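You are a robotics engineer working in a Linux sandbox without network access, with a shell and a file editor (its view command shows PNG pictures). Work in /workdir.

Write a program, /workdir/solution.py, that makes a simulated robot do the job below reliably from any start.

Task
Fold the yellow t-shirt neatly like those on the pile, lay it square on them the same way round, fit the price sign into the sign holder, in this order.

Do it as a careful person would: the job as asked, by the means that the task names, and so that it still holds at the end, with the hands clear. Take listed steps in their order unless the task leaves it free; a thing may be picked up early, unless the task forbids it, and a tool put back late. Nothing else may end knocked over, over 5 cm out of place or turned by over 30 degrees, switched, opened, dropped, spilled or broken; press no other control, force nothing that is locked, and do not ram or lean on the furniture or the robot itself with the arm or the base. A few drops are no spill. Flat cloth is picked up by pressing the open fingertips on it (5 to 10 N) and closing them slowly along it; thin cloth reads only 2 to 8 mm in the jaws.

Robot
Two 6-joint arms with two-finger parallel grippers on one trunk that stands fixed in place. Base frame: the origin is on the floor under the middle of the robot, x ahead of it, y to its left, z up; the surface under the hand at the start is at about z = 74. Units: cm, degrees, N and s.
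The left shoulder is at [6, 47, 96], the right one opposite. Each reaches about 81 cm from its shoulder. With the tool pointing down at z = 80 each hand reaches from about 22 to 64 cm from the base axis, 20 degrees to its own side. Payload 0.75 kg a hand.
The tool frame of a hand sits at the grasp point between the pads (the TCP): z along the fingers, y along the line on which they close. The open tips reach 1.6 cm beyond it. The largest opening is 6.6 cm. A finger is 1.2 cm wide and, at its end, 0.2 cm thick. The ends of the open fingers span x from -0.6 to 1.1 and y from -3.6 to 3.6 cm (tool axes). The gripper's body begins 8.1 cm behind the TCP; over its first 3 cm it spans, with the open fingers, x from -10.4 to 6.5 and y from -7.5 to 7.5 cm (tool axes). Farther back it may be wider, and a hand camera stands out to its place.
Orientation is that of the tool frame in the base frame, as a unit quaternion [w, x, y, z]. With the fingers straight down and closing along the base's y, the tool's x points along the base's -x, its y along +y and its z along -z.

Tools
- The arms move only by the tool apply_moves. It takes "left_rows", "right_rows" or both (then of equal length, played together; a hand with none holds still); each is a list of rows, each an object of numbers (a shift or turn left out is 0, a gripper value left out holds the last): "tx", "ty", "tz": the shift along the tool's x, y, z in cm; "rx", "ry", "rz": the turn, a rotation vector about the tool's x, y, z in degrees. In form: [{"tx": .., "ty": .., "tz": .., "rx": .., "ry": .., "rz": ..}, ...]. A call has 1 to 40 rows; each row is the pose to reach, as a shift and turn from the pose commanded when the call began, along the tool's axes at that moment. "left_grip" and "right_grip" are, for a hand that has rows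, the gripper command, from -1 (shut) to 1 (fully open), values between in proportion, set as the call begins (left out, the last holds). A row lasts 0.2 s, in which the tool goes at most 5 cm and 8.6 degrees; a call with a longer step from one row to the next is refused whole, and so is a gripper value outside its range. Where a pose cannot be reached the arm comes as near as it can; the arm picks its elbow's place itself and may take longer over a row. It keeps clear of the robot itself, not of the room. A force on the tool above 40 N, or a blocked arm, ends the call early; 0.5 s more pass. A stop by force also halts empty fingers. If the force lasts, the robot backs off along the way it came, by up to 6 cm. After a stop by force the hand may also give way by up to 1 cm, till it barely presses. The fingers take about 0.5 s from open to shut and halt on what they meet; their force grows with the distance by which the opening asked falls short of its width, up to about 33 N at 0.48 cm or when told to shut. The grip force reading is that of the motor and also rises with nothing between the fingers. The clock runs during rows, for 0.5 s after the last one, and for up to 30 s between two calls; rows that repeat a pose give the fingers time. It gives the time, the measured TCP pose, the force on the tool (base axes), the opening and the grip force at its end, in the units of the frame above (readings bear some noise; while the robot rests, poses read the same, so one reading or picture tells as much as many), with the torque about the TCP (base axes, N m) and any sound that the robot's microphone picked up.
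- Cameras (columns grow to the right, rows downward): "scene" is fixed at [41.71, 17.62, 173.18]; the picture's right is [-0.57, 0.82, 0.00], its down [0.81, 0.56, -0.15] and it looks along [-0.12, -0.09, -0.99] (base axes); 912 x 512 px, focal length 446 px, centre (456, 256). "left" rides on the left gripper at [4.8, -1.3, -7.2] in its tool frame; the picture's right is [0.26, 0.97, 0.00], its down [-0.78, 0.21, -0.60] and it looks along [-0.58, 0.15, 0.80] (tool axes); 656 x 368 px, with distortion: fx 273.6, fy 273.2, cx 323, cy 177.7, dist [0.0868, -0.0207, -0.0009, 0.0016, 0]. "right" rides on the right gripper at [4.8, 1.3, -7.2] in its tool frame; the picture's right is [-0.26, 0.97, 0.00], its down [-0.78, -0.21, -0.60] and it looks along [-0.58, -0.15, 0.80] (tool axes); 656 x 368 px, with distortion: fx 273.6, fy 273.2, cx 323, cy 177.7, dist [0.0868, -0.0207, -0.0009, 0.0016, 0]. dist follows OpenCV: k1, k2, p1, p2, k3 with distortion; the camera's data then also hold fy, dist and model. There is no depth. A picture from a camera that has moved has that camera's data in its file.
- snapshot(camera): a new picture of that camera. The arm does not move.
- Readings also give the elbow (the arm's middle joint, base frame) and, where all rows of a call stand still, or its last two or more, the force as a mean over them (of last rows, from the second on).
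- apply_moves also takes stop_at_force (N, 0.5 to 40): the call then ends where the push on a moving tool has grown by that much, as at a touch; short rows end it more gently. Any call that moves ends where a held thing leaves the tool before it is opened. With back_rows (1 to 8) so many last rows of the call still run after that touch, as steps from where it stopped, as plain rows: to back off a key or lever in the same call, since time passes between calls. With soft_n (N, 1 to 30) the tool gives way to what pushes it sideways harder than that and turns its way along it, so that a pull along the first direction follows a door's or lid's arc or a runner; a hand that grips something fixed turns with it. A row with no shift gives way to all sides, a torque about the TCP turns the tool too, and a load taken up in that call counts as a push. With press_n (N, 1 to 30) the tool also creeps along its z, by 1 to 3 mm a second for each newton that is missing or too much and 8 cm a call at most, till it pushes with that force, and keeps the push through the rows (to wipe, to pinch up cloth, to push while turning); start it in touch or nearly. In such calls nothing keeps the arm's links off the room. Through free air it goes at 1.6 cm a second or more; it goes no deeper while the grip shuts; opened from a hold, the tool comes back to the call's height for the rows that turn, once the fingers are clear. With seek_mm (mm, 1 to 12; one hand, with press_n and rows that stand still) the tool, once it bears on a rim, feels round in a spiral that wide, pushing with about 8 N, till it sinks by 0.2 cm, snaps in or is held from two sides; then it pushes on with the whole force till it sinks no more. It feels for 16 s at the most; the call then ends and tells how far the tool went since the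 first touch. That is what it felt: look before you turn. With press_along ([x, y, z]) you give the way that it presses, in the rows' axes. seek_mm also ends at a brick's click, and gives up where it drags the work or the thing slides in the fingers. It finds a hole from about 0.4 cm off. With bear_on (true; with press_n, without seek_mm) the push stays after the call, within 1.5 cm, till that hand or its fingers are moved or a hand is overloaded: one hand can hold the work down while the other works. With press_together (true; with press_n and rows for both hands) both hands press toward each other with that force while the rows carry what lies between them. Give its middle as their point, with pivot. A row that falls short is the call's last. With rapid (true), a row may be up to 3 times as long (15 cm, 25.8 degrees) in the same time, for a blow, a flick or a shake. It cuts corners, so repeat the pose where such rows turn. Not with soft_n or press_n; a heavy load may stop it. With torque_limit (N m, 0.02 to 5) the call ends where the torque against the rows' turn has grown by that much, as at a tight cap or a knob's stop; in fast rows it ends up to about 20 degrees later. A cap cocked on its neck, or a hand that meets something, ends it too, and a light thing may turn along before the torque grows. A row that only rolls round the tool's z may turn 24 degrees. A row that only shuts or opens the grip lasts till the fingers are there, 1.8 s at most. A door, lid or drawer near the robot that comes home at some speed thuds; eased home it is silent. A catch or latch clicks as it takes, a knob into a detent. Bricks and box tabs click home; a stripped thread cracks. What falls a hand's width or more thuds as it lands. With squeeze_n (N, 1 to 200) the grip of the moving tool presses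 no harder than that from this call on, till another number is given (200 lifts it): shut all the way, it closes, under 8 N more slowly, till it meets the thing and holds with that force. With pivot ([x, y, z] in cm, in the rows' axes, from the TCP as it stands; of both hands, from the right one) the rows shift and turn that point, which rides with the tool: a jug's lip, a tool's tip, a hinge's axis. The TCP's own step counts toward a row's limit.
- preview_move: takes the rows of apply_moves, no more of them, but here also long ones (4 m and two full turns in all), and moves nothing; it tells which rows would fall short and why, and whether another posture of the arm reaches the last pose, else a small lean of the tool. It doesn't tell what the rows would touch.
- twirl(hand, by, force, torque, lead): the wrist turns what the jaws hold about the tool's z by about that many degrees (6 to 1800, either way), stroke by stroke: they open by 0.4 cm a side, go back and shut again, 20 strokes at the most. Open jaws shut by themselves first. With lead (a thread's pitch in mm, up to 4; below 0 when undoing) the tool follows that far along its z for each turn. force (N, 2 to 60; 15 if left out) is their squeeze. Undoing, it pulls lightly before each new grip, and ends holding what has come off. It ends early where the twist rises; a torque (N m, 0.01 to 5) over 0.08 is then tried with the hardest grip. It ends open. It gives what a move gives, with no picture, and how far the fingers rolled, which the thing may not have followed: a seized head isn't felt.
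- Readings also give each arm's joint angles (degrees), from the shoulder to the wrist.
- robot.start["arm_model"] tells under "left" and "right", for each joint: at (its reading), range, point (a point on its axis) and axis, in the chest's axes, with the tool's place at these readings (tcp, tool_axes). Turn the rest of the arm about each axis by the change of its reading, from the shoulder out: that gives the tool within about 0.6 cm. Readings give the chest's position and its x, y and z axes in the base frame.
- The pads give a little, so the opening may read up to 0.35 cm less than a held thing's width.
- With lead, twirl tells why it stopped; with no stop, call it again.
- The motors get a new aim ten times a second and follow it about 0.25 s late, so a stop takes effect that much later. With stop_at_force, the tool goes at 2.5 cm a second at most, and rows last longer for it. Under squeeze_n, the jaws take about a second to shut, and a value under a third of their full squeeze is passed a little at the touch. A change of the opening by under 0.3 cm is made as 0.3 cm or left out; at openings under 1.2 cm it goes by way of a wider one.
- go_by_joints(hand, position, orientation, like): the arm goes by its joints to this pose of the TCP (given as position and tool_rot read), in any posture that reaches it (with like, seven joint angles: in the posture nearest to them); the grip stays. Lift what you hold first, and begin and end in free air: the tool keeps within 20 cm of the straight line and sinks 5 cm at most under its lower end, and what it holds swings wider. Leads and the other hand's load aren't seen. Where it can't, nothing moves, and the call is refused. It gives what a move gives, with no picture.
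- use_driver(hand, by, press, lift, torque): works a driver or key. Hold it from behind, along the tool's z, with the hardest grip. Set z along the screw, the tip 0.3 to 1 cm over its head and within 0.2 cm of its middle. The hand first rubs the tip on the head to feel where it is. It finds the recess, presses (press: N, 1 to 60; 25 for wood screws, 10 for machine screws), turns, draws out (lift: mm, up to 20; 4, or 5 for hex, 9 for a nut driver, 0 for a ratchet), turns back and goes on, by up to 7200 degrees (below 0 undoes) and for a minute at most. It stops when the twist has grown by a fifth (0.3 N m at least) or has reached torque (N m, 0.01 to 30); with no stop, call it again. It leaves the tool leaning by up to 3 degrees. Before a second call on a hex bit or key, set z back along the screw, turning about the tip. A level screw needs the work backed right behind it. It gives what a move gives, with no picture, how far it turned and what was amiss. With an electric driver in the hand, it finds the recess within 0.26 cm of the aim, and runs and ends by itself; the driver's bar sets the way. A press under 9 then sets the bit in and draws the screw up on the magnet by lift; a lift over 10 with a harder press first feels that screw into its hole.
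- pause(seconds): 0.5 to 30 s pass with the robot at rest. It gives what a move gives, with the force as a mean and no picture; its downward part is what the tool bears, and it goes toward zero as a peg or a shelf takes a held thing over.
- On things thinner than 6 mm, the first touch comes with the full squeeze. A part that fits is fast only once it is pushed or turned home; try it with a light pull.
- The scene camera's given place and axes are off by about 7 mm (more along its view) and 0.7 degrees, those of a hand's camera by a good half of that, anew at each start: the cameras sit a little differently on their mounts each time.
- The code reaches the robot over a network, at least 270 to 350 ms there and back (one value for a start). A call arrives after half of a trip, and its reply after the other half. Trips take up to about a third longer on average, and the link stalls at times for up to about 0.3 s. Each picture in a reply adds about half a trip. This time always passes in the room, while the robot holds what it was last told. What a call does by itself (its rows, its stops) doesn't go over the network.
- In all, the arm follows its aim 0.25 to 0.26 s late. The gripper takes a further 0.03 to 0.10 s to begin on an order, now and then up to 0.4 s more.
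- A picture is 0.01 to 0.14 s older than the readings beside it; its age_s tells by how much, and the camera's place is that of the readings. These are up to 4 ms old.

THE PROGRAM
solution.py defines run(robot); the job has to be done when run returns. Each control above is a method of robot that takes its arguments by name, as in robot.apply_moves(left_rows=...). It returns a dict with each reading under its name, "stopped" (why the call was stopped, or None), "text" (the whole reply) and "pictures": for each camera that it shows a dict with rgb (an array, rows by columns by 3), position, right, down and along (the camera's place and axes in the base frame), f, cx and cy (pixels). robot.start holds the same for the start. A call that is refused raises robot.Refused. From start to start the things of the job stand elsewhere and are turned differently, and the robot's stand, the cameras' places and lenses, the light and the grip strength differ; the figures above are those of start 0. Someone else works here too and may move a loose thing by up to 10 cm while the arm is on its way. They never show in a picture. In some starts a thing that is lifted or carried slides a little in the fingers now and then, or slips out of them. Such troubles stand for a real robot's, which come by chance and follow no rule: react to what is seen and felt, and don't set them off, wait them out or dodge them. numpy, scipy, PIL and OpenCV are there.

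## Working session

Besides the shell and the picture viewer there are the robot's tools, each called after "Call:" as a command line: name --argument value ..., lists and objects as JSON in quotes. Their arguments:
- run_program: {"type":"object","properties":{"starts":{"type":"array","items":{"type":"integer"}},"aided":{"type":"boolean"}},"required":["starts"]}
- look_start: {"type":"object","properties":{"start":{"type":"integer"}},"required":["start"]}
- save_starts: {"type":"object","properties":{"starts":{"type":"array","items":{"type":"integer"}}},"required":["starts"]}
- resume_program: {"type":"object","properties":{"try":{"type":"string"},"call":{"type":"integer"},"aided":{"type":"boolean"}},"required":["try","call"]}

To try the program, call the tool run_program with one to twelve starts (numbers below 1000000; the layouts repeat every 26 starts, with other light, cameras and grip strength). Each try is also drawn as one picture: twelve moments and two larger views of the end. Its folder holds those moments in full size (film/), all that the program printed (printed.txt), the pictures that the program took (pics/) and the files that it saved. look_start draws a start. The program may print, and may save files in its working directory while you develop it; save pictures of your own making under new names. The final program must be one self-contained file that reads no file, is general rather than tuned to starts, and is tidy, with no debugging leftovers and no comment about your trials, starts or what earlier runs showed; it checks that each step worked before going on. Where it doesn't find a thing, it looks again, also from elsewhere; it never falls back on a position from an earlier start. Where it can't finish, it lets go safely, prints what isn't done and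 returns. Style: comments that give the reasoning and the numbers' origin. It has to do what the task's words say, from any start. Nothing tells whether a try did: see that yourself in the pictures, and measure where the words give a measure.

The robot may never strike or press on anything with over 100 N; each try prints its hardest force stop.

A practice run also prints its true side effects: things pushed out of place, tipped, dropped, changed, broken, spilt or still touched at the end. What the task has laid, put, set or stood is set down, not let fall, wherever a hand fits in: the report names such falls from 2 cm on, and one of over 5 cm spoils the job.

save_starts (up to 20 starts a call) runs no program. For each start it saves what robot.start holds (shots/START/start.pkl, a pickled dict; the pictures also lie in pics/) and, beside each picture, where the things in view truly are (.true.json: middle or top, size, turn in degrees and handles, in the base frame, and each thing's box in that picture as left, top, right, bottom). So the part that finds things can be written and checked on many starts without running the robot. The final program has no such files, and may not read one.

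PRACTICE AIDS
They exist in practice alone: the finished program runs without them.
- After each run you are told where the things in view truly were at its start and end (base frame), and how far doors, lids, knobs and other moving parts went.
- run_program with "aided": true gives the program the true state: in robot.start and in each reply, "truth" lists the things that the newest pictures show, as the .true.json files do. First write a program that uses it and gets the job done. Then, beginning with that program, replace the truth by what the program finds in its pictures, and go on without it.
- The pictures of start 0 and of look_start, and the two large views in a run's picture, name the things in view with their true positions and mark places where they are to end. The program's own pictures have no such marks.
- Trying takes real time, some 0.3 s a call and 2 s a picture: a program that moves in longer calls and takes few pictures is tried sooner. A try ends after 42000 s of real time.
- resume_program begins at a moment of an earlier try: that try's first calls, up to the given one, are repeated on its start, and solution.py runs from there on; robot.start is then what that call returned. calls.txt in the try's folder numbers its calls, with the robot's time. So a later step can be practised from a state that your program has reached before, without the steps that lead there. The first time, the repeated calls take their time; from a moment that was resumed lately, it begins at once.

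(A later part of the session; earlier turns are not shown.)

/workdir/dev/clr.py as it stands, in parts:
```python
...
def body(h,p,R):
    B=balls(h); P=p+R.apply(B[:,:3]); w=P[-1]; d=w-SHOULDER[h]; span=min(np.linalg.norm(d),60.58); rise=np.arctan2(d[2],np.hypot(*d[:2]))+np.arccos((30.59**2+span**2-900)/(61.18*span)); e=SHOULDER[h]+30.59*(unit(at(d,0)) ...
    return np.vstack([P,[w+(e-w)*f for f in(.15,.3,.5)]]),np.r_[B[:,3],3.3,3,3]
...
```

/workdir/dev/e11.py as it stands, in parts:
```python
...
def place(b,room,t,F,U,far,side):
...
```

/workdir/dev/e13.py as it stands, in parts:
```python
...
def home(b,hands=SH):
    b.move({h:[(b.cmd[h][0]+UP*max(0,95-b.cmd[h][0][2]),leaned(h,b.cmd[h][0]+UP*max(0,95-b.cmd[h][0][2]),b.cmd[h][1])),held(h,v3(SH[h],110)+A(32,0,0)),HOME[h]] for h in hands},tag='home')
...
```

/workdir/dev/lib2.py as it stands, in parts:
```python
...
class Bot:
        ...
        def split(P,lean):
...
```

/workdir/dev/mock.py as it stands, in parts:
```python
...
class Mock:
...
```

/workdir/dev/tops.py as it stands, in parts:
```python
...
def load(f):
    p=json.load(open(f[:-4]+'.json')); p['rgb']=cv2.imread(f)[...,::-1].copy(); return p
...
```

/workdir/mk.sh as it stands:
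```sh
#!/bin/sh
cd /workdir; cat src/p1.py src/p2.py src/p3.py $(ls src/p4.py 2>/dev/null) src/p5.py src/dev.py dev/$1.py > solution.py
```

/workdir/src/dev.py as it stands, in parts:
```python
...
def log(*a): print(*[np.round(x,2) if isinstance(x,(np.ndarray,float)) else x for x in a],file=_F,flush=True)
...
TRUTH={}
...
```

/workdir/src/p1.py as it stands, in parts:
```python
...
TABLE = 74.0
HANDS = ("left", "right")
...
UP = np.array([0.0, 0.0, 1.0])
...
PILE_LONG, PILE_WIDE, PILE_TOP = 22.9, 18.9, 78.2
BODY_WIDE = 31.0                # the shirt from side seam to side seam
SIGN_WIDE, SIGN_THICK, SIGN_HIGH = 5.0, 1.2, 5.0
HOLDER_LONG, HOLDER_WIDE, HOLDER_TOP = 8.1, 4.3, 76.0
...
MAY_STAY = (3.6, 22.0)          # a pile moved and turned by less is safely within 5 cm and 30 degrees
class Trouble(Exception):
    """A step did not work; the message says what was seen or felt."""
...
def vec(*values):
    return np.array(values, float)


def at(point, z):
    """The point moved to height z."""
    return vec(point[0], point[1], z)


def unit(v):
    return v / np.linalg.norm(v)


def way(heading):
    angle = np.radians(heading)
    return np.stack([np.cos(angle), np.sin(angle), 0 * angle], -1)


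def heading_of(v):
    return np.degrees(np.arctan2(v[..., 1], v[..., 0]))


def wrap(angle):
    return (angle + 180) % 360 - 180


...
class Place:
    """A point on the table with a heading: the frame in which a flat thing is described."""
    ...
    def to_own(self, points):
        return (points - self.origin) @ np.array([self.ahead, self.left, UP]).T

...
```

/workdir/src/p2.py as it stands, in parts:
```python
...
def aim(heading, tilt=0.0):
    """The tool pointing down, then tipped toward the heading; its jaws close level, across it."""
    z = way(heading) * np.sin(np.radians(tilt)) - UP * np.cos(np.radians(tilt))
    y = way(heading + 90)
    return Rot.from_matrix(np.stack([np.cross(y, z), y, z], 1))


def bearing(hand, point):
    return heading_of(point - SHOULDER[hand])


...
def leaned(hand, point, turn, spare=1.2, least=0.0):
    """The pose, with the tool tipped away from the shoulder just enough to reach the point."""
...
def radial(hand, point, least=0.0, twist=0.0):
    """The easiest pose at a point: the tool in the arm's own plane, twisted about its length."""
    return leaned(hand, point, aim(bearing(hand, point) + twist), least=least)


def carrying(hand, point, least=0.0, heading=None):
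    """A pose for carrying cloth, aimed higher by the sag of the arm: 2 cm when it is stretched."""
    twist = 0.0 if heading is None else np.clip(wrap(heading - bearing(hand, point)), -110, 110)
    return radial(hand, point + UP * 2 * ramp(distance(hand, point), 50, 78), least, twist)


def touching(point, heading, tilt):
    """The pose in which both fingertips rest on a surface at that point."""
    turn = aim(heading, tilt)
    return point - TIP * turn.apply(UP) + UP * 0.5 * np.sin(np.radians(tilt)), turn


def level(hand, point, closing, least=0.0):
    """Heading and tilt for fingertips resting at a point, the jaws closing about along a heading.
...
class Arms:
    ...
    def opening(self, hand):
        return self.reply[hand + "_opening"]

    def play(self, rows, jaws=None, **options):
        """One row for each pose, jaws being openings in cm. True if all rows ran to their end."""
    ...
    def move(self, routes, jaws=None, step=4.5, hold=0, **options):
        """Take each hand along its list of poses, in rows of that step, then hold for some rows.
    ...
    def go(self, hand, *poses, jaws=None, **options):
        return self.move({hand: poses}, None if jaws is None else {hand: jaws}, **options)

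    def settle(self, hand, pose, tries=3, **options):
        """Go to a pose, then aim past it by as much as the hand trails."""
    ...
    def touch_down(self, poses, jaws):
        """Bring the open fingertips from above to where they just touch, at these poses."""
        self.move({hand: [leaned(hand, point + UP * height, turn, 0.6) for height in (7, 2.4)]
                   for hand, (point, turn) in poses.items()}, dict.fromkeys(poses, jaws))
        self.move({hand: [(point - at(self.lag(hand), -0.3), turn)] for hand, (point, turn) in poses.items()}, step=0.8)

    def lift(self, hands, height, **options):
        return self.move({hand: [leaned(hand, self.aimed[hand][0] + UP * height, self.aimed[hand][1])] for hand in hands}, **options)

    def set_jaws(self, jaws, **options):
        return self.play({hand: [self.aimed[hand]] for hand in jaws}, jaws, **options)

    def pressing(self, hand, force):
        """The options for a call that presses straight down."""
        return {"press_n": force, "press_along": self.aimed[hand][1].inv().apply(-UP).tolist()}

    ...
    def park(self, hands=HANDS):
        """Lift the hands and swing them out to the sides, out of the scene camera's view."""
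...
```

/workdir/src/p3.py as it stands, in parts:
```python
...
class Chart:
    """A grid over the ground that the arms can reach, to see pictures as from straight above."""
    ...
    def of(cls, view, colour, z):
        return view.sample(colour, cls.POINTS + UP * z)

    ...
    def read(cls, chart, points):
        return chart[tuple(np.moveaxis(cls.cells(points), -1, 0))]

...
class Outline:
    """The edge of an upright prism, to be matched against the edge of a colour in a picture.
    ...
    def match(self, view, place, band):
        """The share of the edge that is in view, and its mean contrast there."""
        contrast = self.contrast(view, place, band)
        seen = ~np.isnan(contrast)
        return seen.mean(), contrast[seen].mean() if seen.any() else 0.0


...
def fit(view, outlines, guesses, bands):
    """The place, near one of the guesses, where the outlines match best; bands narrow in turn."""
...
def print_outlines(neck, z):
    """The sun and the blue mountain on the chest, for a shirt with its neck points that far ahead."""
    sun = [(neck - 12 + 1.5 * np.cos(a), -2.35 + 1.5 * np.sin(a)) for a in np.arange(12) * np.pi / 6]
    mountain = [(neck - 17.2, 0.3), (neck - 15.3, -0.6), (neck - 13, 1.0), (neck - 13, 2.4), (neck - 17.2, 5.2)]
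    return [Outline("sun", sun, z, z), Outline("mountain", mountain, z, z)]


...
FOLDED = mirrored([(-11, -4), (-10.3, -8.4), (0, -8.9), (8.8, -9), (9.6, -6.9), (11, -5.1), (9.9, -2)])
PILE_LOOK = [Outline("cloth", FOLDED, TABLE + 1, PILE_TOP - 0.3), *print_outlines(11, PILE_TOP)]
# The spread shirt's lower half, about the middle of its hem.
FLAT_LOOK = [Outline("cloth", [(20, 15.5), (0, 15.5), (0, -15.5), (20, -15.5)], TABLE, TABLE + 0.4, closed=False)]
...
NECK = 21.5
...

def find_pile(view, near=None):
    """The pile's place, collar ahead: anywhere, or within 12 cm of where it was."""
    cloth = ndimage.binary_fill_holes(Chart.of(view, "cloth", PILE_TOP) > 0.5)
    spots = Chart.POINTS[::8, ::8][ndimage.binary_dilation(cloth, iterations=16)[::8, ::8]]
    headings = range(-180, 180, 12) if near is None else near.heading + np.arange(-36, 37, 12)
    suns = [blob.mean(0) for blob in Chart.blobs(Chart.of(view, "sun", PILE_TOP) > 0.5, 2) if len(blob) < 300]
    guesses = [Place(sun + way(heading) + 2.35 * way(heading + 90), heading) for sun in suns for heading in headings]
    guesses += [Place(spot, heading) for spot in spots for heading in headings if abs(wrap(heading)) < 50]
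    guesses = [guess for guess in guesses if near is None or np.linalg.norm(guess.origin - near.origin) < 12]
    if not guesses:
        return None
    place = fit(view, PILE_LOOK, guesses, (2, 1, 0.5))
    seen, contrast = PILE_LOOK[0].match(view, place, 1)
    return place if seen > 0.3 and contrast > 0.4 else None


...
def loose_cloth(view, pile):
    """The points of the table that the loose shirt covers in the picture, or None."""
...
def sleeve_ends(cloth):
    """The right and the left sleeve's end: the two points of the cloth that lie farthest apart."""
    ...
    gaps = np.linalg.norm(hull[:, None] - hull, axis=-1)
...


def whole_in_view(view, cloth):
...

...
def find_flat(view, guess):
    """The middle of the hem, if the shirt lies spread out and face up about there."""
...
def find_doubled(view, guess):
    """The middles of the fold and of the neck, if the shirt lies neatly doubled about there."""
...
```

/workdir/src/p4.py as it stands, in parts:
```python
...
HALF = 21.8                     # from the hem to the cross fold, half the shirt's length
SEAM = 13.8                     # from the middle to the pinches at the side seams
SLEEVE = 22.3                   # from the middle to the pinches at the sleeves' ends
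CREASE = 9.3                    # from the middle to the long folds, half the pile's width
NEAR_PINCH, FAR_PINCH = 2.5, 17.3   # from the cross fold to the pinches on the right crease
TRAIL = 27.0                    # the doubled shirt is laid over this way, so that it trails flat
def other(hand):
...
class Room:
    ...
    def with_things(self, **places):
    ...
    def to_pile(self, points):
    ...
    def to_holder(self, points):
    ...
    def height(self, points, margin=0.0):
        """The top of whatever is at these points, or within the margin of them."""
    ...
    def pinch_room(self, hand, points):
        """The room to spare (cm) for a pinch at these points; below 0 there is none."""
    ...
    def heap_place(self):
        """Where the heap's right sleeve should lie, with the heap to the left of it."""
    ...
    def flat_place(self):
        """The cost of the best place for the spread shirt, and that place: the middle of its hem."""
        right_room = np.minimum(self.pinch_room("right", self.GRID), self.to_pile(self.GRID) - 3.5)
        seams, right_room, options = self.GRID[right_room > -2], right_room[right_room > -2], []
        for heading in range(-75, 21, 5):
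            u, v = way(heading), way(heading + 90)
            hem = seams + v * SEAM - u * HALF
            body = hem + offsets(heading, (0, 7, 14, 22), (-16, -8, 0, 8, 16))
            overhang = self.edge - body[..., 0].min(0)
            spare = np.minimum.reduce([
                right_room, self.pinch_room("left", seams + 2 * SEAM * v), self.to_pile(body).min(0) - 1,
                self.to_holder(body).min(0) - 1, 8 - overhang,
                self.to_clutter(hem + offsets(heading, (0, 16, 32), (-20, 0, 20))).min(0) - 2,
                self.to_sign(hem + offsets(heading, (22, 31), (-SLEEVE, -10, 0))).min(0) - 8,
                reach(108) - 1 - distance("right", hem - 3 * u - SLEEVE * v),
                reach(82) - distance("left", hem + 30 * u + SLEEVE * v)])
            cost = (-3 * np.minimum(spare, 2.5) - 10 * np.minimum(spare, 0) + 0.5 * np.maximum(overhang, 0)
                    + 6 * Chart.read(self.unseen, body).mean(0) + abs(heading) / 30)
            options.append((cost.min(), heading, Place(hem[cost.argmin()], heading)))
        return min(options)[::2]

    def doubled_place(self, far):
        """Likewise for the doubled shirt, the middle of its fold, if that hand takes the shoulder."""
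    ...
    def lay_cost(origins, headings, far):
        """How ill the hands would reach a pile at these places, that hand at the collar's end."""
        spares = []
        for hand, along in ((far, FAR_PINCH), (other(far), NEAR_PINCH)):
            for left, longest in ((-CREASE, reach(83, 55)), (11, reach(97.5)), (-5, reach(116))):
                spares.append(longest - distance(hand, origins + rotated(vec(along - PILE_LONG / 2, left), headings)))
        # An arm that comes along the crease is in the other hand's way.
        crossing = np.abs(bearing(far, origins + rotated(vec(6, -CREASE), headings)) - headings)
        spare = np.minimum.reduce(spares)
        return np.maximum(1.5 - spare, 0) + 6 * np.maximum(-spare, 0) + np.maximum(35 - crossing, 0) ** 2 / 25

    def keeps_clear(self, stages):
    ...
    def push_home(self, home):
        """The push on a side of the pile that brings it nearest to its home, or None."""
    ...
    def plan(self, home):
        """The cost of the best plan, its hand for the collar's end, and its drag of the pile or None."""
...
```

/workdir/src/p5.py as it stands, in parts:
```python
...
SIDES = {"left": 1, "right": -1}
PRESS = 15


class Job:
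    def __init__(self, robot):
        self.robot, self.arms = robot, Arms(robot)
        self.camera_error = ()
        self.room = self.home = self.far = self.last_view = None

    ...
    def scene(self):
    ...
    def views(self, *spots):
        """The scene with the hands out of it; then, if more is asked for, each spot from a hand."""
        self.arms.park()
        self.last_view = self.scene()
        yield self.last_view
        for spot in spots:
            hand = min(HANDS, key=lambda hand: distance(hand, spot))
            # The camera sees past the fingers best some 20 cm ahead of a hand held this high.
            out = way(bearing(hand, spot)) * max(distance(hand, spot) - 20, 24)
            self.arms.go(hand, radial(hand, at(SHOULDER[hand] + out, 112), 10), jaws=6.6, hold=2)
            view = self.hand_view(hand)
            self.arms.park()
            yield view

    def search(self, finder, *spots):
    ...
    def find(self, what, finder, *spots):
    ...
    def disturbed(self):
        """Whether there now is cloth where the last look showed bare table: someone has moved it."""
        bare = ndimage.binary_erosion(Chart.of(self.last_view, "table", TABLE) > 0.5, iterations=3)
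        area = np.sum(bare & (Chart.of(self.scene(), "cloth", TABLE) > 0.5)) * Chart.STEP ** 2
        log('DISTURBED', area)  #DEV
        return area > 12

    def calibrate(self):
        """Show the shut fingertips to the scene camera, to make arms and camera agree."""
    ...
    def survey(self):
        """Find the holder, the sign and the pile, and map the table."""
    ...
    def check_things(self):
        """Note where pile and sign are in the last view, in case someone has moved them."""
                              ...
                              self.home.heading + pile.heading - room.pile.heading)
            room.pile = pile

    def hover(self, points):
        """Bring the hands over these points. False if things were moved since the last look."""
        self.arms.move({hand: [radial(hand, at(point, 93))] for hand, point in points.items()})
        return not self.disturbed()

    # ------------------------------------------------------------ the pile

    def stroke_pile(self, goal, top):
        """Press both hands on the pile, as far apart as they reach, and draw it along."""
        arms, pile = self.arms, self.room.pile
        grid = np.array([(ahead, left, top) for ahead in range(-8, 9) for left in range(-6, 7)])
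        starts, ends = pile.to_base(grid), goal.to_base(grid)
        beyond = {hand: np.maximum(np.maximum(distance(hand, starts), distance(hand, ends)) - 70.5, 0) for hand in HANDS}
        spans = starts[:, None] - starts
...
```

```bash
cd /workdir; python3 - <<'E'
p=open('src/p4.py').read()
p=p.replace('''        return np.maximum(1.5 - spare, 0) + 6 * np.maximum(-spare, 0) + np.maximum(35 - crossing, 0) ** 2 / 25
''','''        return (np.maximum(1.5 - spare, 0) + 6 * np.maximum(-spare, 0)
                + np.maximum((25 if far == "right" else 38) - crossing, 0) ** 2 / 25)
''')
p=p.replace('''self.to_holder(body).min(0) - 1, 8 - overhang,''','''self.to_holder(body).min(0) - 1, 8 - overhang, body[..., 0].min(0) - 22,''')
open('src/p4.py','w').write(p)

p=open('src/p3.py').read()
p=p.replace('''# The spread shirt's lower half''','''STACK_LOOK = [Outline("cloth", FOLDED, TABLE + 1, STACK_TOP - 1.5), *print_outlines(11, STACK_TOP)]
# The spread shirt's lower half''')
p=p.replace('''def find_pile(view, near=None):''','''def find_pile(view, near=None, look=PILE_LOOK):''')
p=p.replace('''    place = fit(view, PILE_LOOK, guesses, (2, 1, 0.5))
    seen, contrast = PILE_LOOK[0].match(view, place, 1)''','''    place = fit(view, look, guesses, (2, 1, 0.5))
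    seen, contrast = look[0].match(view, place, 1)''')
open('src/p3.py','w').write(p)
p=open('src/p1.py').read()
p=p.replace('''BODY_WIDE = 31.0                # the shirt from side seam to side seam
''','''STACK_TOP = 81.5                # with the folded shirt on it
''')
open('src/p1.py','w').write(p)

p=open('src/p5.py').read()
p=p.replace("PRESS = 15\n","HELD = 0.08                     # cloth in the jaws reads 0.2 cm or more, empty jaws 0.03 at most\n")
p=p.replace('''        area = np.sum(bare & (Chart.of(self.scene(), "cloth", TABLE) > 0.5)) * Chart.STEP ** 2
''','''        view = self.scene()
        # The darkest sides of the arms may take on any hue.
        area = np.sum(bare & (Chart.of(view, "cloth", TABLE) > 0.5) & (Chart.of(view, "light", TABLE) > -0.5)) * Chart.STEP ** 2
''')
p=p.replace("self.room = self.home = self.far = self.last_view = None","self.room = self.home = self.last_view = None")
p=p[:p.index('    # ------------------------------------------------------------ the pile')]
p+='''    def look_again(self):
        next(self.views())
        self.check_things()

    # ------------------------------------------------------------ the pile

    def drag(self, hand, start, shift, jaws):
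        """Press the open fingertips on something and draw it along by friction."""
        arms, end = self.arms, start + shift + TRAILING * unit(shift)
        heading = bearing(hand, (start + end) / 2)
        pose = touching(start, heading, max(level(hand, point, heading + 90, 10)[1] for point in (start, end)))
        arms.touch_down({hand: pose}, jaws)
        arms.play({hand: [arms.aimed[hand]] * 6}, **arms.pressing(hand, 8))
        arms.go(hand, (arms.aimed[hand][0] + end - start, pose[1]), step=1, hold=1, **arms.pressing(hand, 8))
        arms.lift([hand], 8)

    def bring_pile(self):
        """Draw the pile to where both hands reach it. Gives the hand for the collar's end."""
        room = self.room
        for _ in range(5):
            cost, far, stroke = room.plan(self.home)
            log('PLAN', cost, far, stroke)  #DEV
            if stroke is None:
                return far
            if self.hover({stroke.hand: stroke.start}):
                self.drag(stroke.hand, at(stroke.start, PILE_TOP), stroke.shift, 6.6)
                room.pile = self.find("pile", lambda view: find_pile(view, stroke.pile), stroke.pile.origin)
                log('PILE want', stroke.pile, 'got', room.pile, room.lay_cost(room.pile.origin, room.pile.heading, far))  #DEV
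                if room.lay_cost(room.pile.origin, room.pile.heading, far) < 2.5:
                    return far
            else:
                self.look_again()
        raise Trouble("the pile does not come within reach")

    def return_pile(self):
        """Push the pile home by its lowest shirt; pressing on top would only shift the new one."""
        arms, room = self.arms, self.room
        for _ in range(6):
            stroke = None if self.home.near(room.pile, *MAY_STAY) else room.push_home(self.home)
            if stroke is None:
                break
            log('PUSH', stroke)  #DEV
            hand, along = stroke.hand, unit(stroke.shift)
            length = np.linalg.norm(stroke.shift) + TRAILING
            points = [at(stroke.start + along * s, TABLE + 1.3) for s in (*np.linspace(-3.5, length, 5), length - 2.5)]
            poses = [touching(point, *level(hand, point, stroke.heading + 90, 25)) for point in points]
            if not self.hover({hand: points[0]}):
                room.pile = self.find("pile", lambda view: find_pile(view, room.pile, STACK_LOOK), room.pile.origin)
                continue
            arms.go(hand, leaned(hand, poses[0][0] + UP * 9, poses[0][1]), jaws=0)
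            arms.settle(hand, poses[0], tries=1, step=2)
            sag = at(vec(0, 0), arms.aimed[hand][0][2] - poses[0][0][2])
            arms.go(hand, *[(point + sag, turn) for point, turn in poses[1:]], step=1)
            arms.lift([hand], 10)
            room.pile = self.find("pile", lambda view: find_pile(view, stroke.pile, STACK_LOOK), stroke.pile.origin)
            log('PILE want', stroke.pile, 'got', room.pile, 'home', self.home)  #DEV
        if not self.home.near(room.pile, 4.5, 28):
            raise Trouble("the pile is not back in its place")

    # ------------------------------------------------------------ the shirt

    def find_shirt(self):
        """The points that the loose shirt covers, from a view that shows all of it."""
        def whole(view):
            cloth = loose_cloth(view, self.room.pile)
            return cloth if cloth is not None and whole_in_view(view, cloth) else None

        self.look_again()
        part = loose_cloth(self.last_view, self.room.pile)
        if part is not None and whole_in_view(self.last_view, part):
            return part
        spots = [] if part is None else [part.mean(0)]
        return self.find("shirt", whole, *spots, vec(52, 35, 0), vec(42, 22, 0), vec(60, 20, 0))

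    def slide_heap(self, cloth, goal):
        """Slide the heap by its top till its right sleeve is at the goal, the left one left of it."""
        arms, middle, (right, left) = self.arms, cloth.mean(0), sleeve_ends(cloth)
        turn = Rot.from_euler("z", wrap(-100 - heading_of(right - left)), degrees=True)
        point, lean = radial("left", at(middle, TABLE + 3))
        if not self.hover({"left": middle}):
            return
        arms.go("left", (point + UP * 6, lean), (point, lean), jaws=6.6, step=3)
        arms.set_jaws({"left": 1.4})
        end = leaned("left", at(goal - turn.apply(right - middle), TABLE + 3.5), turn * aim(bearing("left", point)))
        for _ in range(3):                        # the loose folds give, which the robot reports as a loss
            if arms.go("left", end, step=3):
                break
        arms.set_jaws({"left": 4.3})
        arms.lift(["left"], 14)

    def sleeve_spots(self, cloth):
        right, left = sleeve_ends(cloth)
        return {"right": right + 1.5 * unit(left - right), "left": left + 2.2 * unit(right - left)}

    def place_heap(self, pile):
        """Get both sleeves' ends within reach, and the heap clear of a pile at that place."""
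        room = self.room.with_things(pile=pile)
        for count in range(5):
            cloth = self.find_shirt()
            spots = self.sleeve_spots(cloth)
            spare = min(room.pinch_room(hand, spot) for hand, spot in spots.items())
            log('HEAP', len(cloth) / 16, cloth.mean(0), *spots.values(), spare, room.to_pile(cloth).min())  #DEV
            if spare > 0.5 - 0.5 * count and room.to_pile(cloth).min() > -count:
                return spots
            self.slide_heap(cloth, room.heap_place())
        raise Trouble("the shirt's sleeves do not come within reach")

    def pinch(self, spots, closings, jaws, least=None):
        """Press the open fingertips on the cloth and shut them along it. Gives the hands' headings."""
        arms, headings, missed = self.arms, {}, dict(spots)
        for _ in range(3):
            poses = {}
            for hand, spot in missed.items():
                spot = at(spot, self.room.height(spot) + 0.3)
                headings[hand], tilt = level(hand, spot, closings[hand], (least or {}).get(hand, 0))
                poses[hand] = touching(spot, headings[hand], tilt)
            arms.touch_down(poses, jaws)
            for hand in poses:
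                arms.play({hand: [arms.aimed[hand]] * 5}, **arms.pressing(hand, 6))
                arms.set_jaws({hand: 0}, **arms.pressing(hand, 6))
            missed = {hand: spot + 1.2 * unit(spots[other(hand)] - spot)
                      for hand, spot in missed.items() if arms.opening(hand) < HELD}
            if not missed:
                return headings
        raise Trouble("the fingers get no hold of the cloth")

    def check_hold(self):
        if any(self.arms.opening(hand) < HELD for hand in HANDS):
            raise Trouble("the shirt slipped from the fingers")

    def carry(self, routes, **options):
        """Move both hands with the cloth. The jaws are told anew, as they stay slack after a pinch."""
        self.arms.move(routes, dict.fromkeys(HANDS, 0), **options)
        self.check_hold()

    def release(self, jaws):
        self.arms.set_jaws(dict.fromkeys(HANDS, jaws))
        self.arms.lift(HANDS, 9, step=3)

    def spread(self):
        """Hang the shirt by its sleeves' ends, shake it out and lay it down face up."""
        arms, room = self.arms, self.room
        for _ in range(4):
            spots = self.place_heap(room.pile)
            if self.hover(spots):
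                break
        across = heading_of(spots["left"] - spots["right"]) + 90
        self.pinch(spots, dict.fromkeys(HANDS, across), 4)
        # Hung slantwise at first, the shirt sheds what is draped over the line between the hands.
        self.carry({"right": [radial("right", vec(42, 8, z), 15) for z in (84, 92, 99)],
                    "left": [radial("left", vec(44, 22, 110), 20), radial("left", vec(43, 19, 125), 50),
                             radial("left", vec(42, 16, 139), 84)]}, hold=2)
        arms.play({hand: [leaned(hand, point + vec(dx, 0, 0), turn) for dx in (4, 6, 2, -3, -6, -2, 3, 6, 2, 0, 0, 0)]
                   for hand, (point, turn) in arms.aimed.items()}, rapid=True)
        self.check_hold()
        _, hem = room.flat_place()
        log('FLAT PLAN', hem)  #DEV

        def pose(hand, along, z):
            point = hem(along, SLEEVE * SIDES[hand])
            return carrying(hand, at(point, max(z, room.height(point, 3) + 4)), 15)

        self.carry({"right": [radial("right", vec(40, 4, 108), 15), pose("right", 0, 115)],
                    "left": [radial("left", vec(50, 33, 132), 66), pose("left", 0, 115)]}, hold=3)
        # The hem, 33 cm under the hands, lands first; then they go ahead as fast as they sink.
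        path = [(-3, 108), (-2, 106.5), (5, 103), (26, 83), (29, 80)]
        self.carry({hand: [pose(hand, *step) for step in path] for hand in HANDS}, step=3)
        self.release(4)
        return hem

    def double(self, hem, far):
        """Lift the shirt by its side seams, halfway up, and lay it down doubled."""
        room = self.room
        for _ in range(4):
            hem = self.search(lambda view: find_flat(view, hem), hem(12))
            if hem is None:
                raise Trouble("the shirt does not lie spread out")
            self.check_things()
            spots = {hand: hem(HALF, SEAM * side) for hand, side in SIDES.items()}
            if self.hover(spots):
                break
        headings = self.pinch(spots, dict.fromkeys(HANDS, hem.heading), 3.5)
        _, fold = room.doubled_place(far)
        log('DOUBLED PLAN', fold)  #DEV

        def routes(place, *path):
            twists = {"left": headings["left"] + place.heading - hem.heading, "right": None}
            return {hand: [carrying(hand, place(along, SEAM * side, z), 15 * (hand == "right"), twists[hand])
                           for along, z in path] for hand, side in SIDES.items()}

        near = room.height(np.array([fold(2, SEAM), fold(2, -SEAM)]), 3).max()
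        beyond = room.height(np.array([fold(20, left) for left in (-9, 0, 9)])).mean()
        self.carry(routes(hem, (HALF + 3, 88), (HALF + 6, 105)), step=3.5)
        self.carry(routes(fold, (TRAIL, beyond + 28)), step=3.5, hold=3)
        # The fold drops 2 cm behind the fingers.
        self.carry(routes(fold, (TRAIL, beyond + 23), (4, near + 5), (2, near + 3.5)), step=2.5)
        self.release(3.5)
        return fold

    def lay(self, fold, far):
        """Hang the doubled shirt from its right crease and lay it on the pile in a Z."""
        room, near = self.room, other(far)
        for _ in range(4):
            found = self.search(lambda view: find_doubled(view, fold), fold(11))
            if found is None:
                raise Trouble("the shirt does not lie neatly doubled")
            fold, neck = found
            self.check_things()
            spots = {near: fold(NEAR_PINCH, -CREASE), far: neck(FAR_PINCH - NECK, -CREASE)}
            if self.hover(spots):
                break
        pile, line = room.pile, spots[far] - spots[near]
        # Each hand grips the way round that leaves it untwisted over the pile.
        self.pinch(spots, {hand: fold.heading + bearing(hand, pile.origin) + 90 - pile.heading for hand in HANDS}, 4, {near: 30})

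        def routes(place, *path):
            # The near hand lies flat, which keeps its body out of the other's way.
            return {near: [carrying(near, place(0, left, z), 60) for left, z in path],
                    far: [carrying(far, place(np.linalg.norm(line), left, z), 15) for left, z in path]}

        start = Place(spots[near], heading_of(line))
        self.carry(routes(start, (1, 86), (5, 100), (2, 116)), step=3.5)
        goal = Place(pile(-np.linalg.norm(line) / 2 - 1), pile.heading)
        self.carry(routes(goal, (-5, 116)), step=3, hold=4)
        self.scene()  #DEV
        # The left sleeve and flap go down leftward, the front back over them, the right flap under it.
        self.carry(routes(goal, (-5.5, PILE_TOP + 34), (-1, PILE_TOP + 30), (11.3, PILE_TOP + 19), (-7, PILE_TOP + 5.5),
                          (-9.5, PILE_TOP + 4)), step=2.5, hold=1)
        self.release(2.5)
'''
p=p.replace('''HELD = 0.08 ''','''TRAILING = 0.9                  # the soft arms end short by that much when they push or drag
HELD = 0.08 ''')
open('src/p5.py','w').write(p)
E
cat > dev/e19.py <<'E'
def state(j,tag,P=None):
    j.arms.park(); v=j.scene(); t=TRUTH['yellow t-shirt'][0]; log('STATE',tag,t)
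    if P: log('   REL',P.to_own(np.array(t['own_corners']+[t['neck']]+t['corners']))[:,:2].ravel())
    return v
def main(robot):
    j=Job(robot); j.arms.park(); j.calibrate(); j.survey(); room=j.room
    _,far,stroke=room.plan(j.home)
    if stroke: j.place_heap(stroke.pile)
    far=j.bring_pile()
    hem=j.spread(); fold=j.double(hem,far); j.lay(fold,far)
    v=state(j,'laid',room.pile); log('STACK',room.pile,find_pile(v,room.pile,STACK_LOOK))
    j.return_pile(); log('END',room.pile,j.home)
E
./mk.sh e19; cat dev/mock.py | cut -c1-240
```

```text
"""kinematic dry run of solution.py: catches code errors and over-long rows"""
import sys,os,json,pickle,runpy,copy,numpy as np
from scipy.spatial.transform import Rotation as Rot
class Refused(Exception): pass
class Mock:
    Refused=Refused
    def __init__(s,n):
        s.start=pickle.load(open(f'/workdir/shots/{n}/start.pkl','rb')); T={}
        for c in ('scene','left','right'):
            for t in json.load(open(f'/workdir/shots/{n}/pics/000_{c}.true.json'))['things']: T[(t['name'],str(t.get('centre')))]=t
        s.start['truth']=list(T.values()); s.st={k:v for k,v in s.start.items() if k not in('pictures','arm_model')}; s.st['text']=''
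    def apply_moves(s,**k):
        st=s.st=dict(s.st); f=3 if k.get('rapid') else 1; L=set()
        for h in('left','right'):
            if h+'_rows' not in k: continue
            rows=k[h+'_rows']; assert 1<=len(rows)<=40; L.add(len(rows))
            q=st[h+'_tool_rot']; R=Rot.from_quat([*q[1:],q[0]]); t0=np.zeros(3); r0=Rot.identity()
            for r in rows:
                t=np.array([r.get(a,0) for a in('tx','ty','tz')]); rr=Rot.from_rotvec([r.get(a,0) for a in('rx','ry','rz')],degrees=True)
                assert np.linalg.norm(t-t0)<=5*f+1e-3,('step',h,t-t0); assert np.degrees((r0.inv()*rr).magnitude())<=8.6*f+1e-3,('turn',h,np.degrees((r0.inv()*rr).magnitude()))
                t0,r0=t,rr
            st[h+'_position']=np.round(np.array(st[h+'_position'])+R.apply(t0),2).tolist(); q=(R*r0).as_quat(); st[h+'_tool_rot']=[q[3],*q[:3]]
            if h+'_grip' in k: assert -1<=k[h+'_grip']<=1; st[h+'_opening']=round(max(.75,(k[h+'_grip']+1)*3.3),2)
        assert len(L)==1; st['clock']=round(st['clock']+L.pop()*.2+.9,1)
        return dict(st,pictures={})
    def snapshot(s,camera): return dict(s.st,pictures={camera:s.start['pictures'][camera]})
    def go_by_joints(s,hand,position,orientation,like):
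        s.st=dict(s.st); s.st[hand+'_position']=position; s.st[hand+'_tool_rot']=orientation; return dict(s.st,pictures={})
    def pause(s,seconds): return dict(s.st,pictures={})
if __name__=='__main__':
    os.makedirs('/tmp/mock',exist_ok=True); os.chdir('/tmp/mock')
    for n in sys.argv[1:]:
        m=Mock(int(n)); runpy.run_path('/workdir/solution.py')['run'](m)
        print(n,'ok',m.st['clock'],[l.strip() for l in open('log.txt') if 'REACH' in l or 'Error' in l] if os.path.exists('log.txt') else '')
```

```bash
cd /workdir; python3 - <<'E'
p=open('dev/mock.py').read()
p=p.replace("m=Mock(int(n)); runpy.run_path('/workdir/solution.py')['run'](m)","""m=Mock(int(n)); G={}; exec(compile(open('/workdir/solution.py').read(),'solution.py','exec'),G); patch(G); G['run'](m)""")
p=p.replace("if __name__=='__main__':","""def patch(G):
    Job,Place,fp=G['Job'],G['Place'],G['find_pile']
    G['find_flat']=lambda v,g:g; G['find_doubled']=lambda v,g:(g,Place(g(G['NECK']),g.heading))
    G['find_pile']=lambda v,near=None,look=None: near or fp(v)
    sh,fs=Job.slide_heap,Job.find_shirt
    def slide(s,cloth,goal):
        sh(s,cloth,goal); r,l=G['sleeve_ends'](cloth); s.fake=goal+Rot.from_euler('z',-100-G['heading_of'](r-l),degrees=True).apply(cloth-r)
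    def find(s):
        if hasattr(s,'fake'): s.look_again(); return s.fake
        s.look_again(); return G['loose_cloth'](s.last_view,s.home)
    Job.slide_heap,Job.find_shirt=slide,find; Job.calibrate=lambda s:None; Job.disturbed=lambda s:False
if __name__=='__main__':""")
open('dev/mock.py','w').write(p)
E
timeout 500 python3 dev/mock.py 24 11 2 16; grep -v "snap\|park" /tmp/mock/log.txt | cut -c1-200 | tail -50
```

```text
EXC Trouble("the shirt's sleeves do not come within reach")
24 ok 58.4 []
EXC Trouble("the shirt's sleeves do not come within reach")
11 ok 59.0 []
EXC Trouble("the shirt's sleeves do not come within reach")
2 ok 68.4 []
EXC Trouble('the sign is not to be seen')
16 ok 13.9 []
[5 views t=4.7 w=0] r [ 21.6 -25.  112. ] e[ 0. -0.  0.] F[0 1 0] o6.6 g0.1 q[ 35   0 105  56] 
[8 views t=9.2 w=0] r [ 30.8 -22.8 112. ] e[-0.  0.  0.] F[0 1 0] o6.6 g0.1 q[ 35   0 105  56] 
[11 views t=13.9 w=0] l [ 21.1  27.2 112. ] e[-0.  0.  0.] F[0 0 1] o6.6 g0.0 q[96  0 88 32] 
Traceback (most recent call last):
  File "solution.py", line 1368, in run
    try: main(Spy(robot))
         ~~~~^^^^^^^^^^^^
  File "solution.py", line 1376, in main
  File "solution.py", line 1082, in survey
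    sign, _ = self.find("sign", lambda view: find_sign(view, holder), holder(-10), holder(-10, -12), holder(10))
              ~~~~~~~~~^^^^^^^^^^^^^^^^^^^^^^^^^^^^^^^^^^^^^^^^^^^^^^^^^^^^^^^^^^^^^^^^^^^^^^^^^^^^^^^^^^^^^^^^^
  File "solution.py", line 1035, in find
    raise Trouble(f"the {what} is not to be seen")
Trouble: the sign is not to be seen
```

```bash
cd /workdir; timeout 500 python3 dev/mock.py 24 ; grep -v "snap\|park" /tmp/mock/log.txt | cut -c1-200 | head -20; wc -l solution.py src/*
```

```text
EXC Trouble("the shirt's sleeves do not come within reach")
24 ok 58.4 []
SURVEY (31.6 0.8 h89.1) (42.5 -10.7 h59.4) (53.5 6.1 h2.2) edge 22.25
PLAN 14.15 left None
HEAP 148.5 [50.19 32.56  0.  ] [52.04 26.07  0.  ] [46.04 37.31  0.  ] -9.0 9.23
[7 hover t=2.7 w=6] l [50.2 32.6 93. ] e[-0.  0.  0.] F[0 0 0] o6.6 g0.0 q[92  0 91 17] 
[8 slide_heap t=4.8 w=6] l [50.2 32.6 77. ] e[-0.  0.  0.] F[0 0 0] o6.6 g0.0 q[92  0 91 17] 
[9 slide_heap t=5.9 w=6] l [50.2 32.6 77. ] e[-0.  0.  0.] F[0 0 0] o1.4 g0.0 q[92  0 91 17] 
[10 slide_heap t=8.0 w=6] l [36.8 21.7 77.5] e[ 0. -0.  0.] F[0 0 0] o1.4 g0.0 q[92  0 91 17] 
[11 slide_heap t=9.1 w=6] l [36.8 21.7 77.5] e[ 0. -0.  0.] F[0 0 0] o4.3 g0.0 q[92  0 91 17] 
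[12 slide_heap t=10.8 w=6] l [36.8 21.7 91.5] e[ 0. -0.  0.] F[0 0 0] o4.3 g0.0 q[92  0 91 17] 
HEAP 148.5 [36.81 21.72  0.  ] [34.26 15.48  0.  ] [36.47 28.02  0.  ] -5.75 0.85
[16 hover t=15.6 w=7] l [36.8 21.7 93. ] e[ 0. -0.  0.] F[0 0 0] o4.3 g0.0 q[92  0 91 17] 
[17 slide_heap t=17.7 w=7] l [36.8 21.7 77. ] e[ 0. -0.  0.] F[0 0 0] o6.6 g0.0 q[92  0 91 17] 
[18 slide_heap t=18.8 w=7] l [36.8 21.7 77. ] e[ 0. -0.  0.] F[0 0 0] o1.4 g0.0 q[92  0 91 17] 
[19 slide_heap t=19.9 w=7] l [36.8 21.7 77.5] e[ 0. -0.  0.] F[0 0 0] o1.4 g0.0 q[92  0 91 17] 
[20 slide_heap t=21.0 w=7] l [36.8 21.7 77.5] e[ 0. -0.  0.] F[0 0 0] o4.3 g0.0 q[92  0 91 17] 
[21 slide_heap t=22.7 w=7] l [36.8 21.7 91.5] e[ 0. -0.  0.] F[0 0 0] o4.3 g0.0 q[92  0 91 17] 
HEAP 148.5 [36.81 21.72  0.  ] [34.26 15.48  0.  ] [36.47 28.02  0.  ] -5.75 0.85
[25 hover t=27.5 w=7] l [36.8 21.7 93. ] e[ 0. -0.  0.] F[0 0 0] o4.3 g0.0 q[92  0 91 17] 
[26 slide_heap t=29.6 w=7] l [36.8 21.7 77. ] e[ 0. -0.  0.] F[0 0 0] o6.6 g0.0 q[92  0 91 17] 
[27 slide_heap t=30.7 w=7] l [36.8 21.7 77. ] e[ 0. -0.  0.] F[0 0 0] o1.4 g0.0 q[92  0 91 17] 
  1382 solution.py
    38 src/dev.py
    98 src/p1.py
   274 src/p2.py
   357 src/p3.py
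   256 src/p4.py
   347 src/p5.py
  2752 total
```

```bash
cd /workdir; python3 - <<'E'
p=open('dev/mock.py').read()
p=p.replace("s.start['truth']=list(T.values());","""import glob; sys.path.insert(0,'/workdir/dev'); from tops import load
        for d in sorted(glob.glob(f'/workdir/runs/0[2-9][0-9]_start{n}')):
            F=sorted(glob.glob(d+'/pics/*_scene.png'))
            if int(d.split('/')[-1][:3]) in (23,24,25,26) and len(F)>1: s.start['pictures']['scene']=load(F[1])
        s.start['truth']=list(T.values());""")
open('dev/mock.py','w').write(p)
E
ls -d runs/02[3-6]* | sed 's/.*start//' | sort -n | uniq | tr '\n' ' '; timeout 550 python3 dev/mock.py 18 2 ; grep -v "snap\|park" /tmp/mock/log.txt | cut -c1-200 | head -70
```

```text
2 3 4 6 15 18 19 20 23 25 41 18 ok 176.1 []
2 ok 198.3 []
SURVEY (32.8 -20.1 h88.2) (36.7 -31.7 h106.0) (54.0 -20.6 h-0.4) edge 24.0
HEAP 309.12 [53.93 13.73  0.  ] [59.56  4.17  0.  ] [46.63 20.28  0.  ] -5.35 9.49
[7 hover t=3.9 w=6] l [53.9 13.7 93. ] e[-0.  0.  0.] F[0 0 0] o6.6 g0.0 q[67  0 98 60] 
[8 slide_heap t=6.0 w=6] l [53.9 13.7 77. ] e[-0.  0.  0.] F[0 0 0] o6.6 g0.0 q[67  0 98 60] 
[9 slide_heap t=7.1 w=6] l [53.9 13.7 77. ] e[-0.  0.  0.] F[0 0 0] o1.4 g0.0 q[67  0 98 60] 
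[10 slide_heap t=9.4 w=6] l [39.7 26.  77.5] e[-0.  0.  0.] F[0 0 0] o1.4 g0.0 q[67  0 98 60] 
[11 slide_heap t=10.5 w=6] l [39.7 26.  77.5] e[-0.  0.  0.] F[0 0 0] o4.3 g0.0 q[67  0 98 60] 
[12 slide_heap t=12.2 w=6] l [39.7 26.  91.5] e[-0.  0.  0.] F[0 0 0] o4.3 g0.0 q[67  0 98 60] 
HEAP 309.12 [39.74 26.01  0.  ] [36.26 15.48  0.  ] [39.85 35.83  0.  ] -0.51 13.35
[16 hover t=16.2 w=6] l [39.7 26.  93. ] e[-0. -0.  0.] F[0 0 0] o4.3 g0.0 q[67  0 98 60] 
[17 slide_heap t=18.3 w=6] l [39.7 26.  77. ] e[-0. -0.  0.] F[0 0 0] o6.6 g0.0 q[67  0 98 60] 
[18 slide_heap t=19.4 w=6] l [39.7 26.  77. ] e[-0. -0.  0.] F[0 0 0] o1.4 g0.0 q[67  0 98 60] 
[19 slide_heap t=20.5 w=6] l [39.7 26.  77.5] e[-0. -0.  0.] F[0 0 0] o1.4 g0.0 q[67  0 98 60] 
[20 slide_heap t=21.6 w=6] l [39.7 26.  77.5] e[-0. -0.  0.] F[0 0 0] o4.3 g0.0 q[67  0 98 60] 
[21 slide_heap t=23.3 w=6] l [39.7 26.  91.5] e[-0. -0.  0.] F[0 0 0] o4.3 g0.0 q[67  0 98 60] 
HEAP 309.12 [39.74 26.01  0.  ] [36.26 15.48  0.  ] [39.85 35.83  0.  ] -0.51 13.35
[25 hover t=27.3 w=6] l [39.7 26.  93. ] e[-0. -0.  0.] F[0 0 0] o4.3 g0.0 q[67  0 98 60] 
[26 slide_heap t=29.4 w=6] l [39.7 26.  77. ] e[-0. -0.  0.] F[0 0 0] o6.6 g0.0 q[67  0 98 60] 
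[27 slide_heap t=30.5 w=6] l [39.7 26.  77. ] e[-0. -0.  0.] F[0 0 0] o1.4 g0.0 q[67  0 98 60] 
[28 slide_heap t=31.6 w=6] l [39.7 26.  77.5] e[-0. -0.  0.] F[0 0 0] o1.4 g0.0 q[67  0 98 60] 
[29 slide_heap t=32.7 w=6] l [39.7 26.  77.5] e[-0. -0.  0.] F[0 0 0] o4.3 g0.0 q[67  0 98 60] 
[30 slide_heap t=34.4 w=6] l [39.7 26.  91.5] e[-0. -0.  0.] F[0 0 0] o4.3 g0.0 q[67  0 98 60] 
HEAP 309.12 [39.74 26.01  0.  ] [36.26 15.48  0.  ] [39.85 35.83  0.  ] -0.51 13.35
PLAN -5.21 right Stroke(hand='right', start=array([ 50.98434539, -25.59719364,   0.        ]), shift=array([-6. ,  7.5,  0. ]), heading=np.float64(25.444331165346117), pile=(49.4 -14.3 h-17.9))
[34 hover t=38.8 w=9] r [ 51.  -25.6  93. ] e[-0. -0.  0.] F[0 0 0] o6.6 g0.1 q[84  0 89 40] 
[35 drag t=40.5 w=9] r [ 50.7 -25.7  82.3] e[-0.  0. -0.] F[0 0 0] o6.6 g0.1 q[84  0 89 40] 
[36 drag t=42.0 w=9] r [ 50.8 -25.7  80.2] e[-0.  0. -0.] F[0 0 0] o6.6 g0.1 q[84  0 89 40] 
[37 drag t=44.1 w=9] r [ 50.8 -25.7  80.2] e[-0.  0. -0.] F[0 0 0] o6.6 g0.1 q[84  0 89 40] 
[38 drag t=47.4 w=9] r [ 44.2 -17.5  80.2] e[ 0. -0. -0.] F[0 0 0] o6.6 g0.1 q[84  0 89 40] 
[39 drag t=48.7 w=9] r [ 44.2 -17.5  88.2] e[0. 0. 0.] F[0 0 0] o6.6 g0.1 q[84  0 89 40] 
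PILE want (49.4 -14.3 h-17.9) got (49.4 -14.3 h-17.9) 0.11
HEAP 309.12 [39.74 26.01  0.  ] [36.26 15.48  0.  ] [39.85 35.83  0.  ] -0.51 13.35
[44 hover t=52.9 w=9] l [39.7 26.  93. ] e[-0. -0.  0.] F[0 0 0] o4.3 g0.0 q[67  0 98 60] 
[45 slide_heap t=55.0 w=9] l [39.7 26.  77. ] e[-0. -0.  0.] F[0 0 0] o6.6 g0.0 q[67  0 98 60] 
[46 slide_heap t=56.1 w=9] l [39.7 26.  77. ] e[-0. -0.  0.] F[0 0 0] o1.4 g0.0 q[67  0 98 60] 
[47 slide_heap t=57.2 w=9] l [39.7 26.  77.5] e[-0. -0.  0.] F[0 0 0] o1.4 g0.0 q[67  0 98 60] 
[48 slide_heap t=58.3 w=9] l [39.7 26.  77.5] e[-0. -0.  0.] F[0 0 0] o4.3 g0.0 q[67  0 98 60] 
[49 slide_heap t=60.0 w=9] l [39.7 26.  91.5] e[-0. -0.  0.] F[0 0 0] o4.3 g0.0 q[67  0 98 60] 
HEAP 309.12 [39.74 26.01  0.  ] [36.26 15.48  0.  ] [39.85 35.83  0.  ] -0.51 13.35
[53 hover t=64.0 w=10] l [39.7 26.  93. ] e[-0. -0.  0.] F[0 0 0] o4.3 g0.0 q[67  0 98 60] 
[54 slide_heap t=66.1 w=10] l [39.7 26.  77. ] e[-0. -0.  0.] F[0 0 0] o6.6 g0.0 q[67  0 98 60] 
[55 slide_heap t=67.2 w=10] l [39.7 26.  77. ] e[-0. -0.  0.] F[0 0 0] o1.4 g0.0 q[67  0 98 60] 
[56 slide_heap t=68.3 w=10] l [39.7 26.  77.5] e[-0. -0.  0.] F[0 0 0] o1.4 g0.0 q[67  0 98 60] 
[57 slide_heap t=69.4 w=10] l [39.7 26.  77.5] e[-0. -0.  0.] F[0 0 0] o4.3 g0.0 q[67  0 98 60] 
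[58 slide_heap t=71.1 w=10] l [39.7 26.  91.5] e[-0. -0.  0.] F[0 0 0] o4.3 g0.0 q[67  0 98 60] 
HEAP 309.12 [39.74 26.01  0.  ] [36.26 15.48  0.  ] [39.85 35.83  0.  ] -0.51 13.35
[62 hover t=75.1 w=10] l [39.7 26.  93. ] e[-0. -0.  0.] F[0 0 0] o4.3 g0.0 q[67  0 98 60] 
[63 slide_heap t=77.2 w=10] l [39.7 26.  77. ] e[-0. -0.  0.] F[0 0 0] o6.6 g0.0 q[67  0 98 60] 
[64 slide_heap t=78.3 w=10] l [39.7 26.  77. ] e[-0. -0.  0.] F[0 0 0] o1.4 g0.0 q[67  0 98 60] 
[65 slide_heap t=79.4 w=10] l [39.7 26.  77.5] e[-0. -0.  0.] F[0 0 0] o1.4 g0.0 q[67  0 98 60] 
[66 slide_heap t=80.5 w=10] l [39.7 26.  77.5] e[-0. -0.  0.] F[0 0 0] o4.3 g0.0 q[67  0 98 60] 
[67 slide_heap t=82.2 w=10] l [39.7 26.  91.5] e[-0. -0.  0.] F[0 0 0] o4.3 g0.0 q[67  0 98 60] 
HEAP 309.12 [39.74 26.01  0.  ] [36.26 15.48  0.  ] [39.85 35.83  0.  ] -0.51 13.35
[71 hover t=89.0 w=10] r [36.3 15.5 93. ] e[-0.  0.  0.] F[0 0 0] o6.6 g0.1 q[84  0 89 40] | l [39.8 35.8 93. ] e[0. 0. 0.] F[0 0 0] o4.3 g0.0 q[67  0 98 60] 
[72 pinch t=92.5 w=10] r [36.1 14.6 78.3] e[-0.  0.  0.] F[0 0 0] o4.0 g0.1 q[84  0 89 40] | l [39.8 35.8 78.3] e[0. 0. 0.] F[0 0 0] o4.0 g0.0 q[67  0 98 60] 
[73 pinch t=94.0 w=10] r [36.1 14.6 76.2] e[-0.  0.  0.] F[0 0 0] o4.0 g0.1 q[84  0 89 40] | l [39.8 35.8 76.2] e[0. 0. 0.] F[0 0 0] o4.0 g0.0 q[67  0 98 60] 
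[74 pinch t=95.9 w=10] r [36.1 14.6 76.2] e[-0.  0.  0.] F[0 0 0] o4.0 g0.1 q[84  0 89 40] 
[75 pinch t=97.0 w=10] r [36.1 14.6 76.2] e[0. 0. 0.] F[0 0 0] o0.75 g0.1 q[84  0 89 40] 
[76 pinch t=98.9 w=10] l [39.8 35.8 76.2] e[0. 0. 0.] F[0 0 0] o4.0 g0.0 q[67  0 98 60] 
[77 pinch t=100.0 w=10] l [39.8 35.8 76.2] e[0. 0. 0.] F[0 0 0] o0.75 g0.0 q[67  0 98 60] 
[78 carry t=105.3 w=10] r [42.  8. 99.] e[0. 0. 0.] F[0 0 0] o0.75 g0.1 q[84  0 89 40] | l [ 42.  16. 139.] e[0. 0. 0.] F[0 0 0] o0.75 g0.0 q[67  0 98 60] 
[79 spread t=108.6 w=10] l [ 42.  16. 139.] e[0. 0. 0.] F[0 0 0] o0.75 g0.0 q[67  0 98 60] | r [42.  8. 99.] e[0. 0. 0.] F[0 0 0] o0.75 g0.1 q[84  0 89 40] 
FLAT PLAN (29.9 20.4 h-10.0)
[80 carry t=112.5 w=10] r [ 26.   -1.6 115. ] e[-0. -0.  0.] F[0 0 0] o0.75 g0.1 q[84  0 89 40] | l [ 33.8  42.3 115. ] e[0. 0. 0.] F[0 0 0] o0.75 g0.0 q[67  0 98 60] 
[81 carry t=117.2 w=10] l [62.4 37.3 80.5] e[ 0. -0. -0.] F[0 0 0] o0.75 g0.0 q[67  0 98 60] | r [54.6 -6.6 83.1] e[-0. -0. -0.] F[0 0 0] o0.75 g0.1 q[84  0 89 40] 
[82 release t=118.3 w=10] l [62.4 37.3 80.5] e[ 0. -0. -0.] F[0 0 0] o4.0 g0.0 q[67  0 98 60] | r [54.6 -6.6 83.1] e[-0. -0. -0.] F[0 0 0] o4.0 g0.1 q[84  0 89 40] 
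[83 release t=119.8 w=10] l [62.4 37.3 89.5] e[ 0. -0. -0.] F[0 0 0] o4.0 g0.0 q[67  0 98 60] | r [54.6 -6.6 92.1] e[-0. -0. -0.] F[0 0 0] o4.0 g0.1 q[84  0 89 40] 
[88 hover t=126.0 w=11] l [53.8 30.2 93. ] e[-0. -0.  0.] F[0 0 0] o4.0 g0.0 q[67  0 98 60] | r [49.  3. 93.] e[ 0. -0.  0.] F[0 0 0] o4.0 g0.1 q[84  0 89 40] 
[89 pinch t=129.5 w=11] l [53.8 30.2 78.3] e[-0. -0.  0.] F[0 0 0] o3.5 g0.0 q[67  0 98 60] | r [48.9  2.3 78.4] e[-0. -0. -0.] F[0 0 0] o3.5 g0.1 q[84  0 89 40] 
[90 pinch t=131.0 w=11] l [53.8 30.2 76.2] e[-0. -0.  0.] F[0 0 0] o3.5 g0.0 q[67  0 98 60] | r [48.9  2.3 76.3] e[-0. -0. -0.] F[0 0 0] o3.5 g0.1 q[84  0 89 40] 
```

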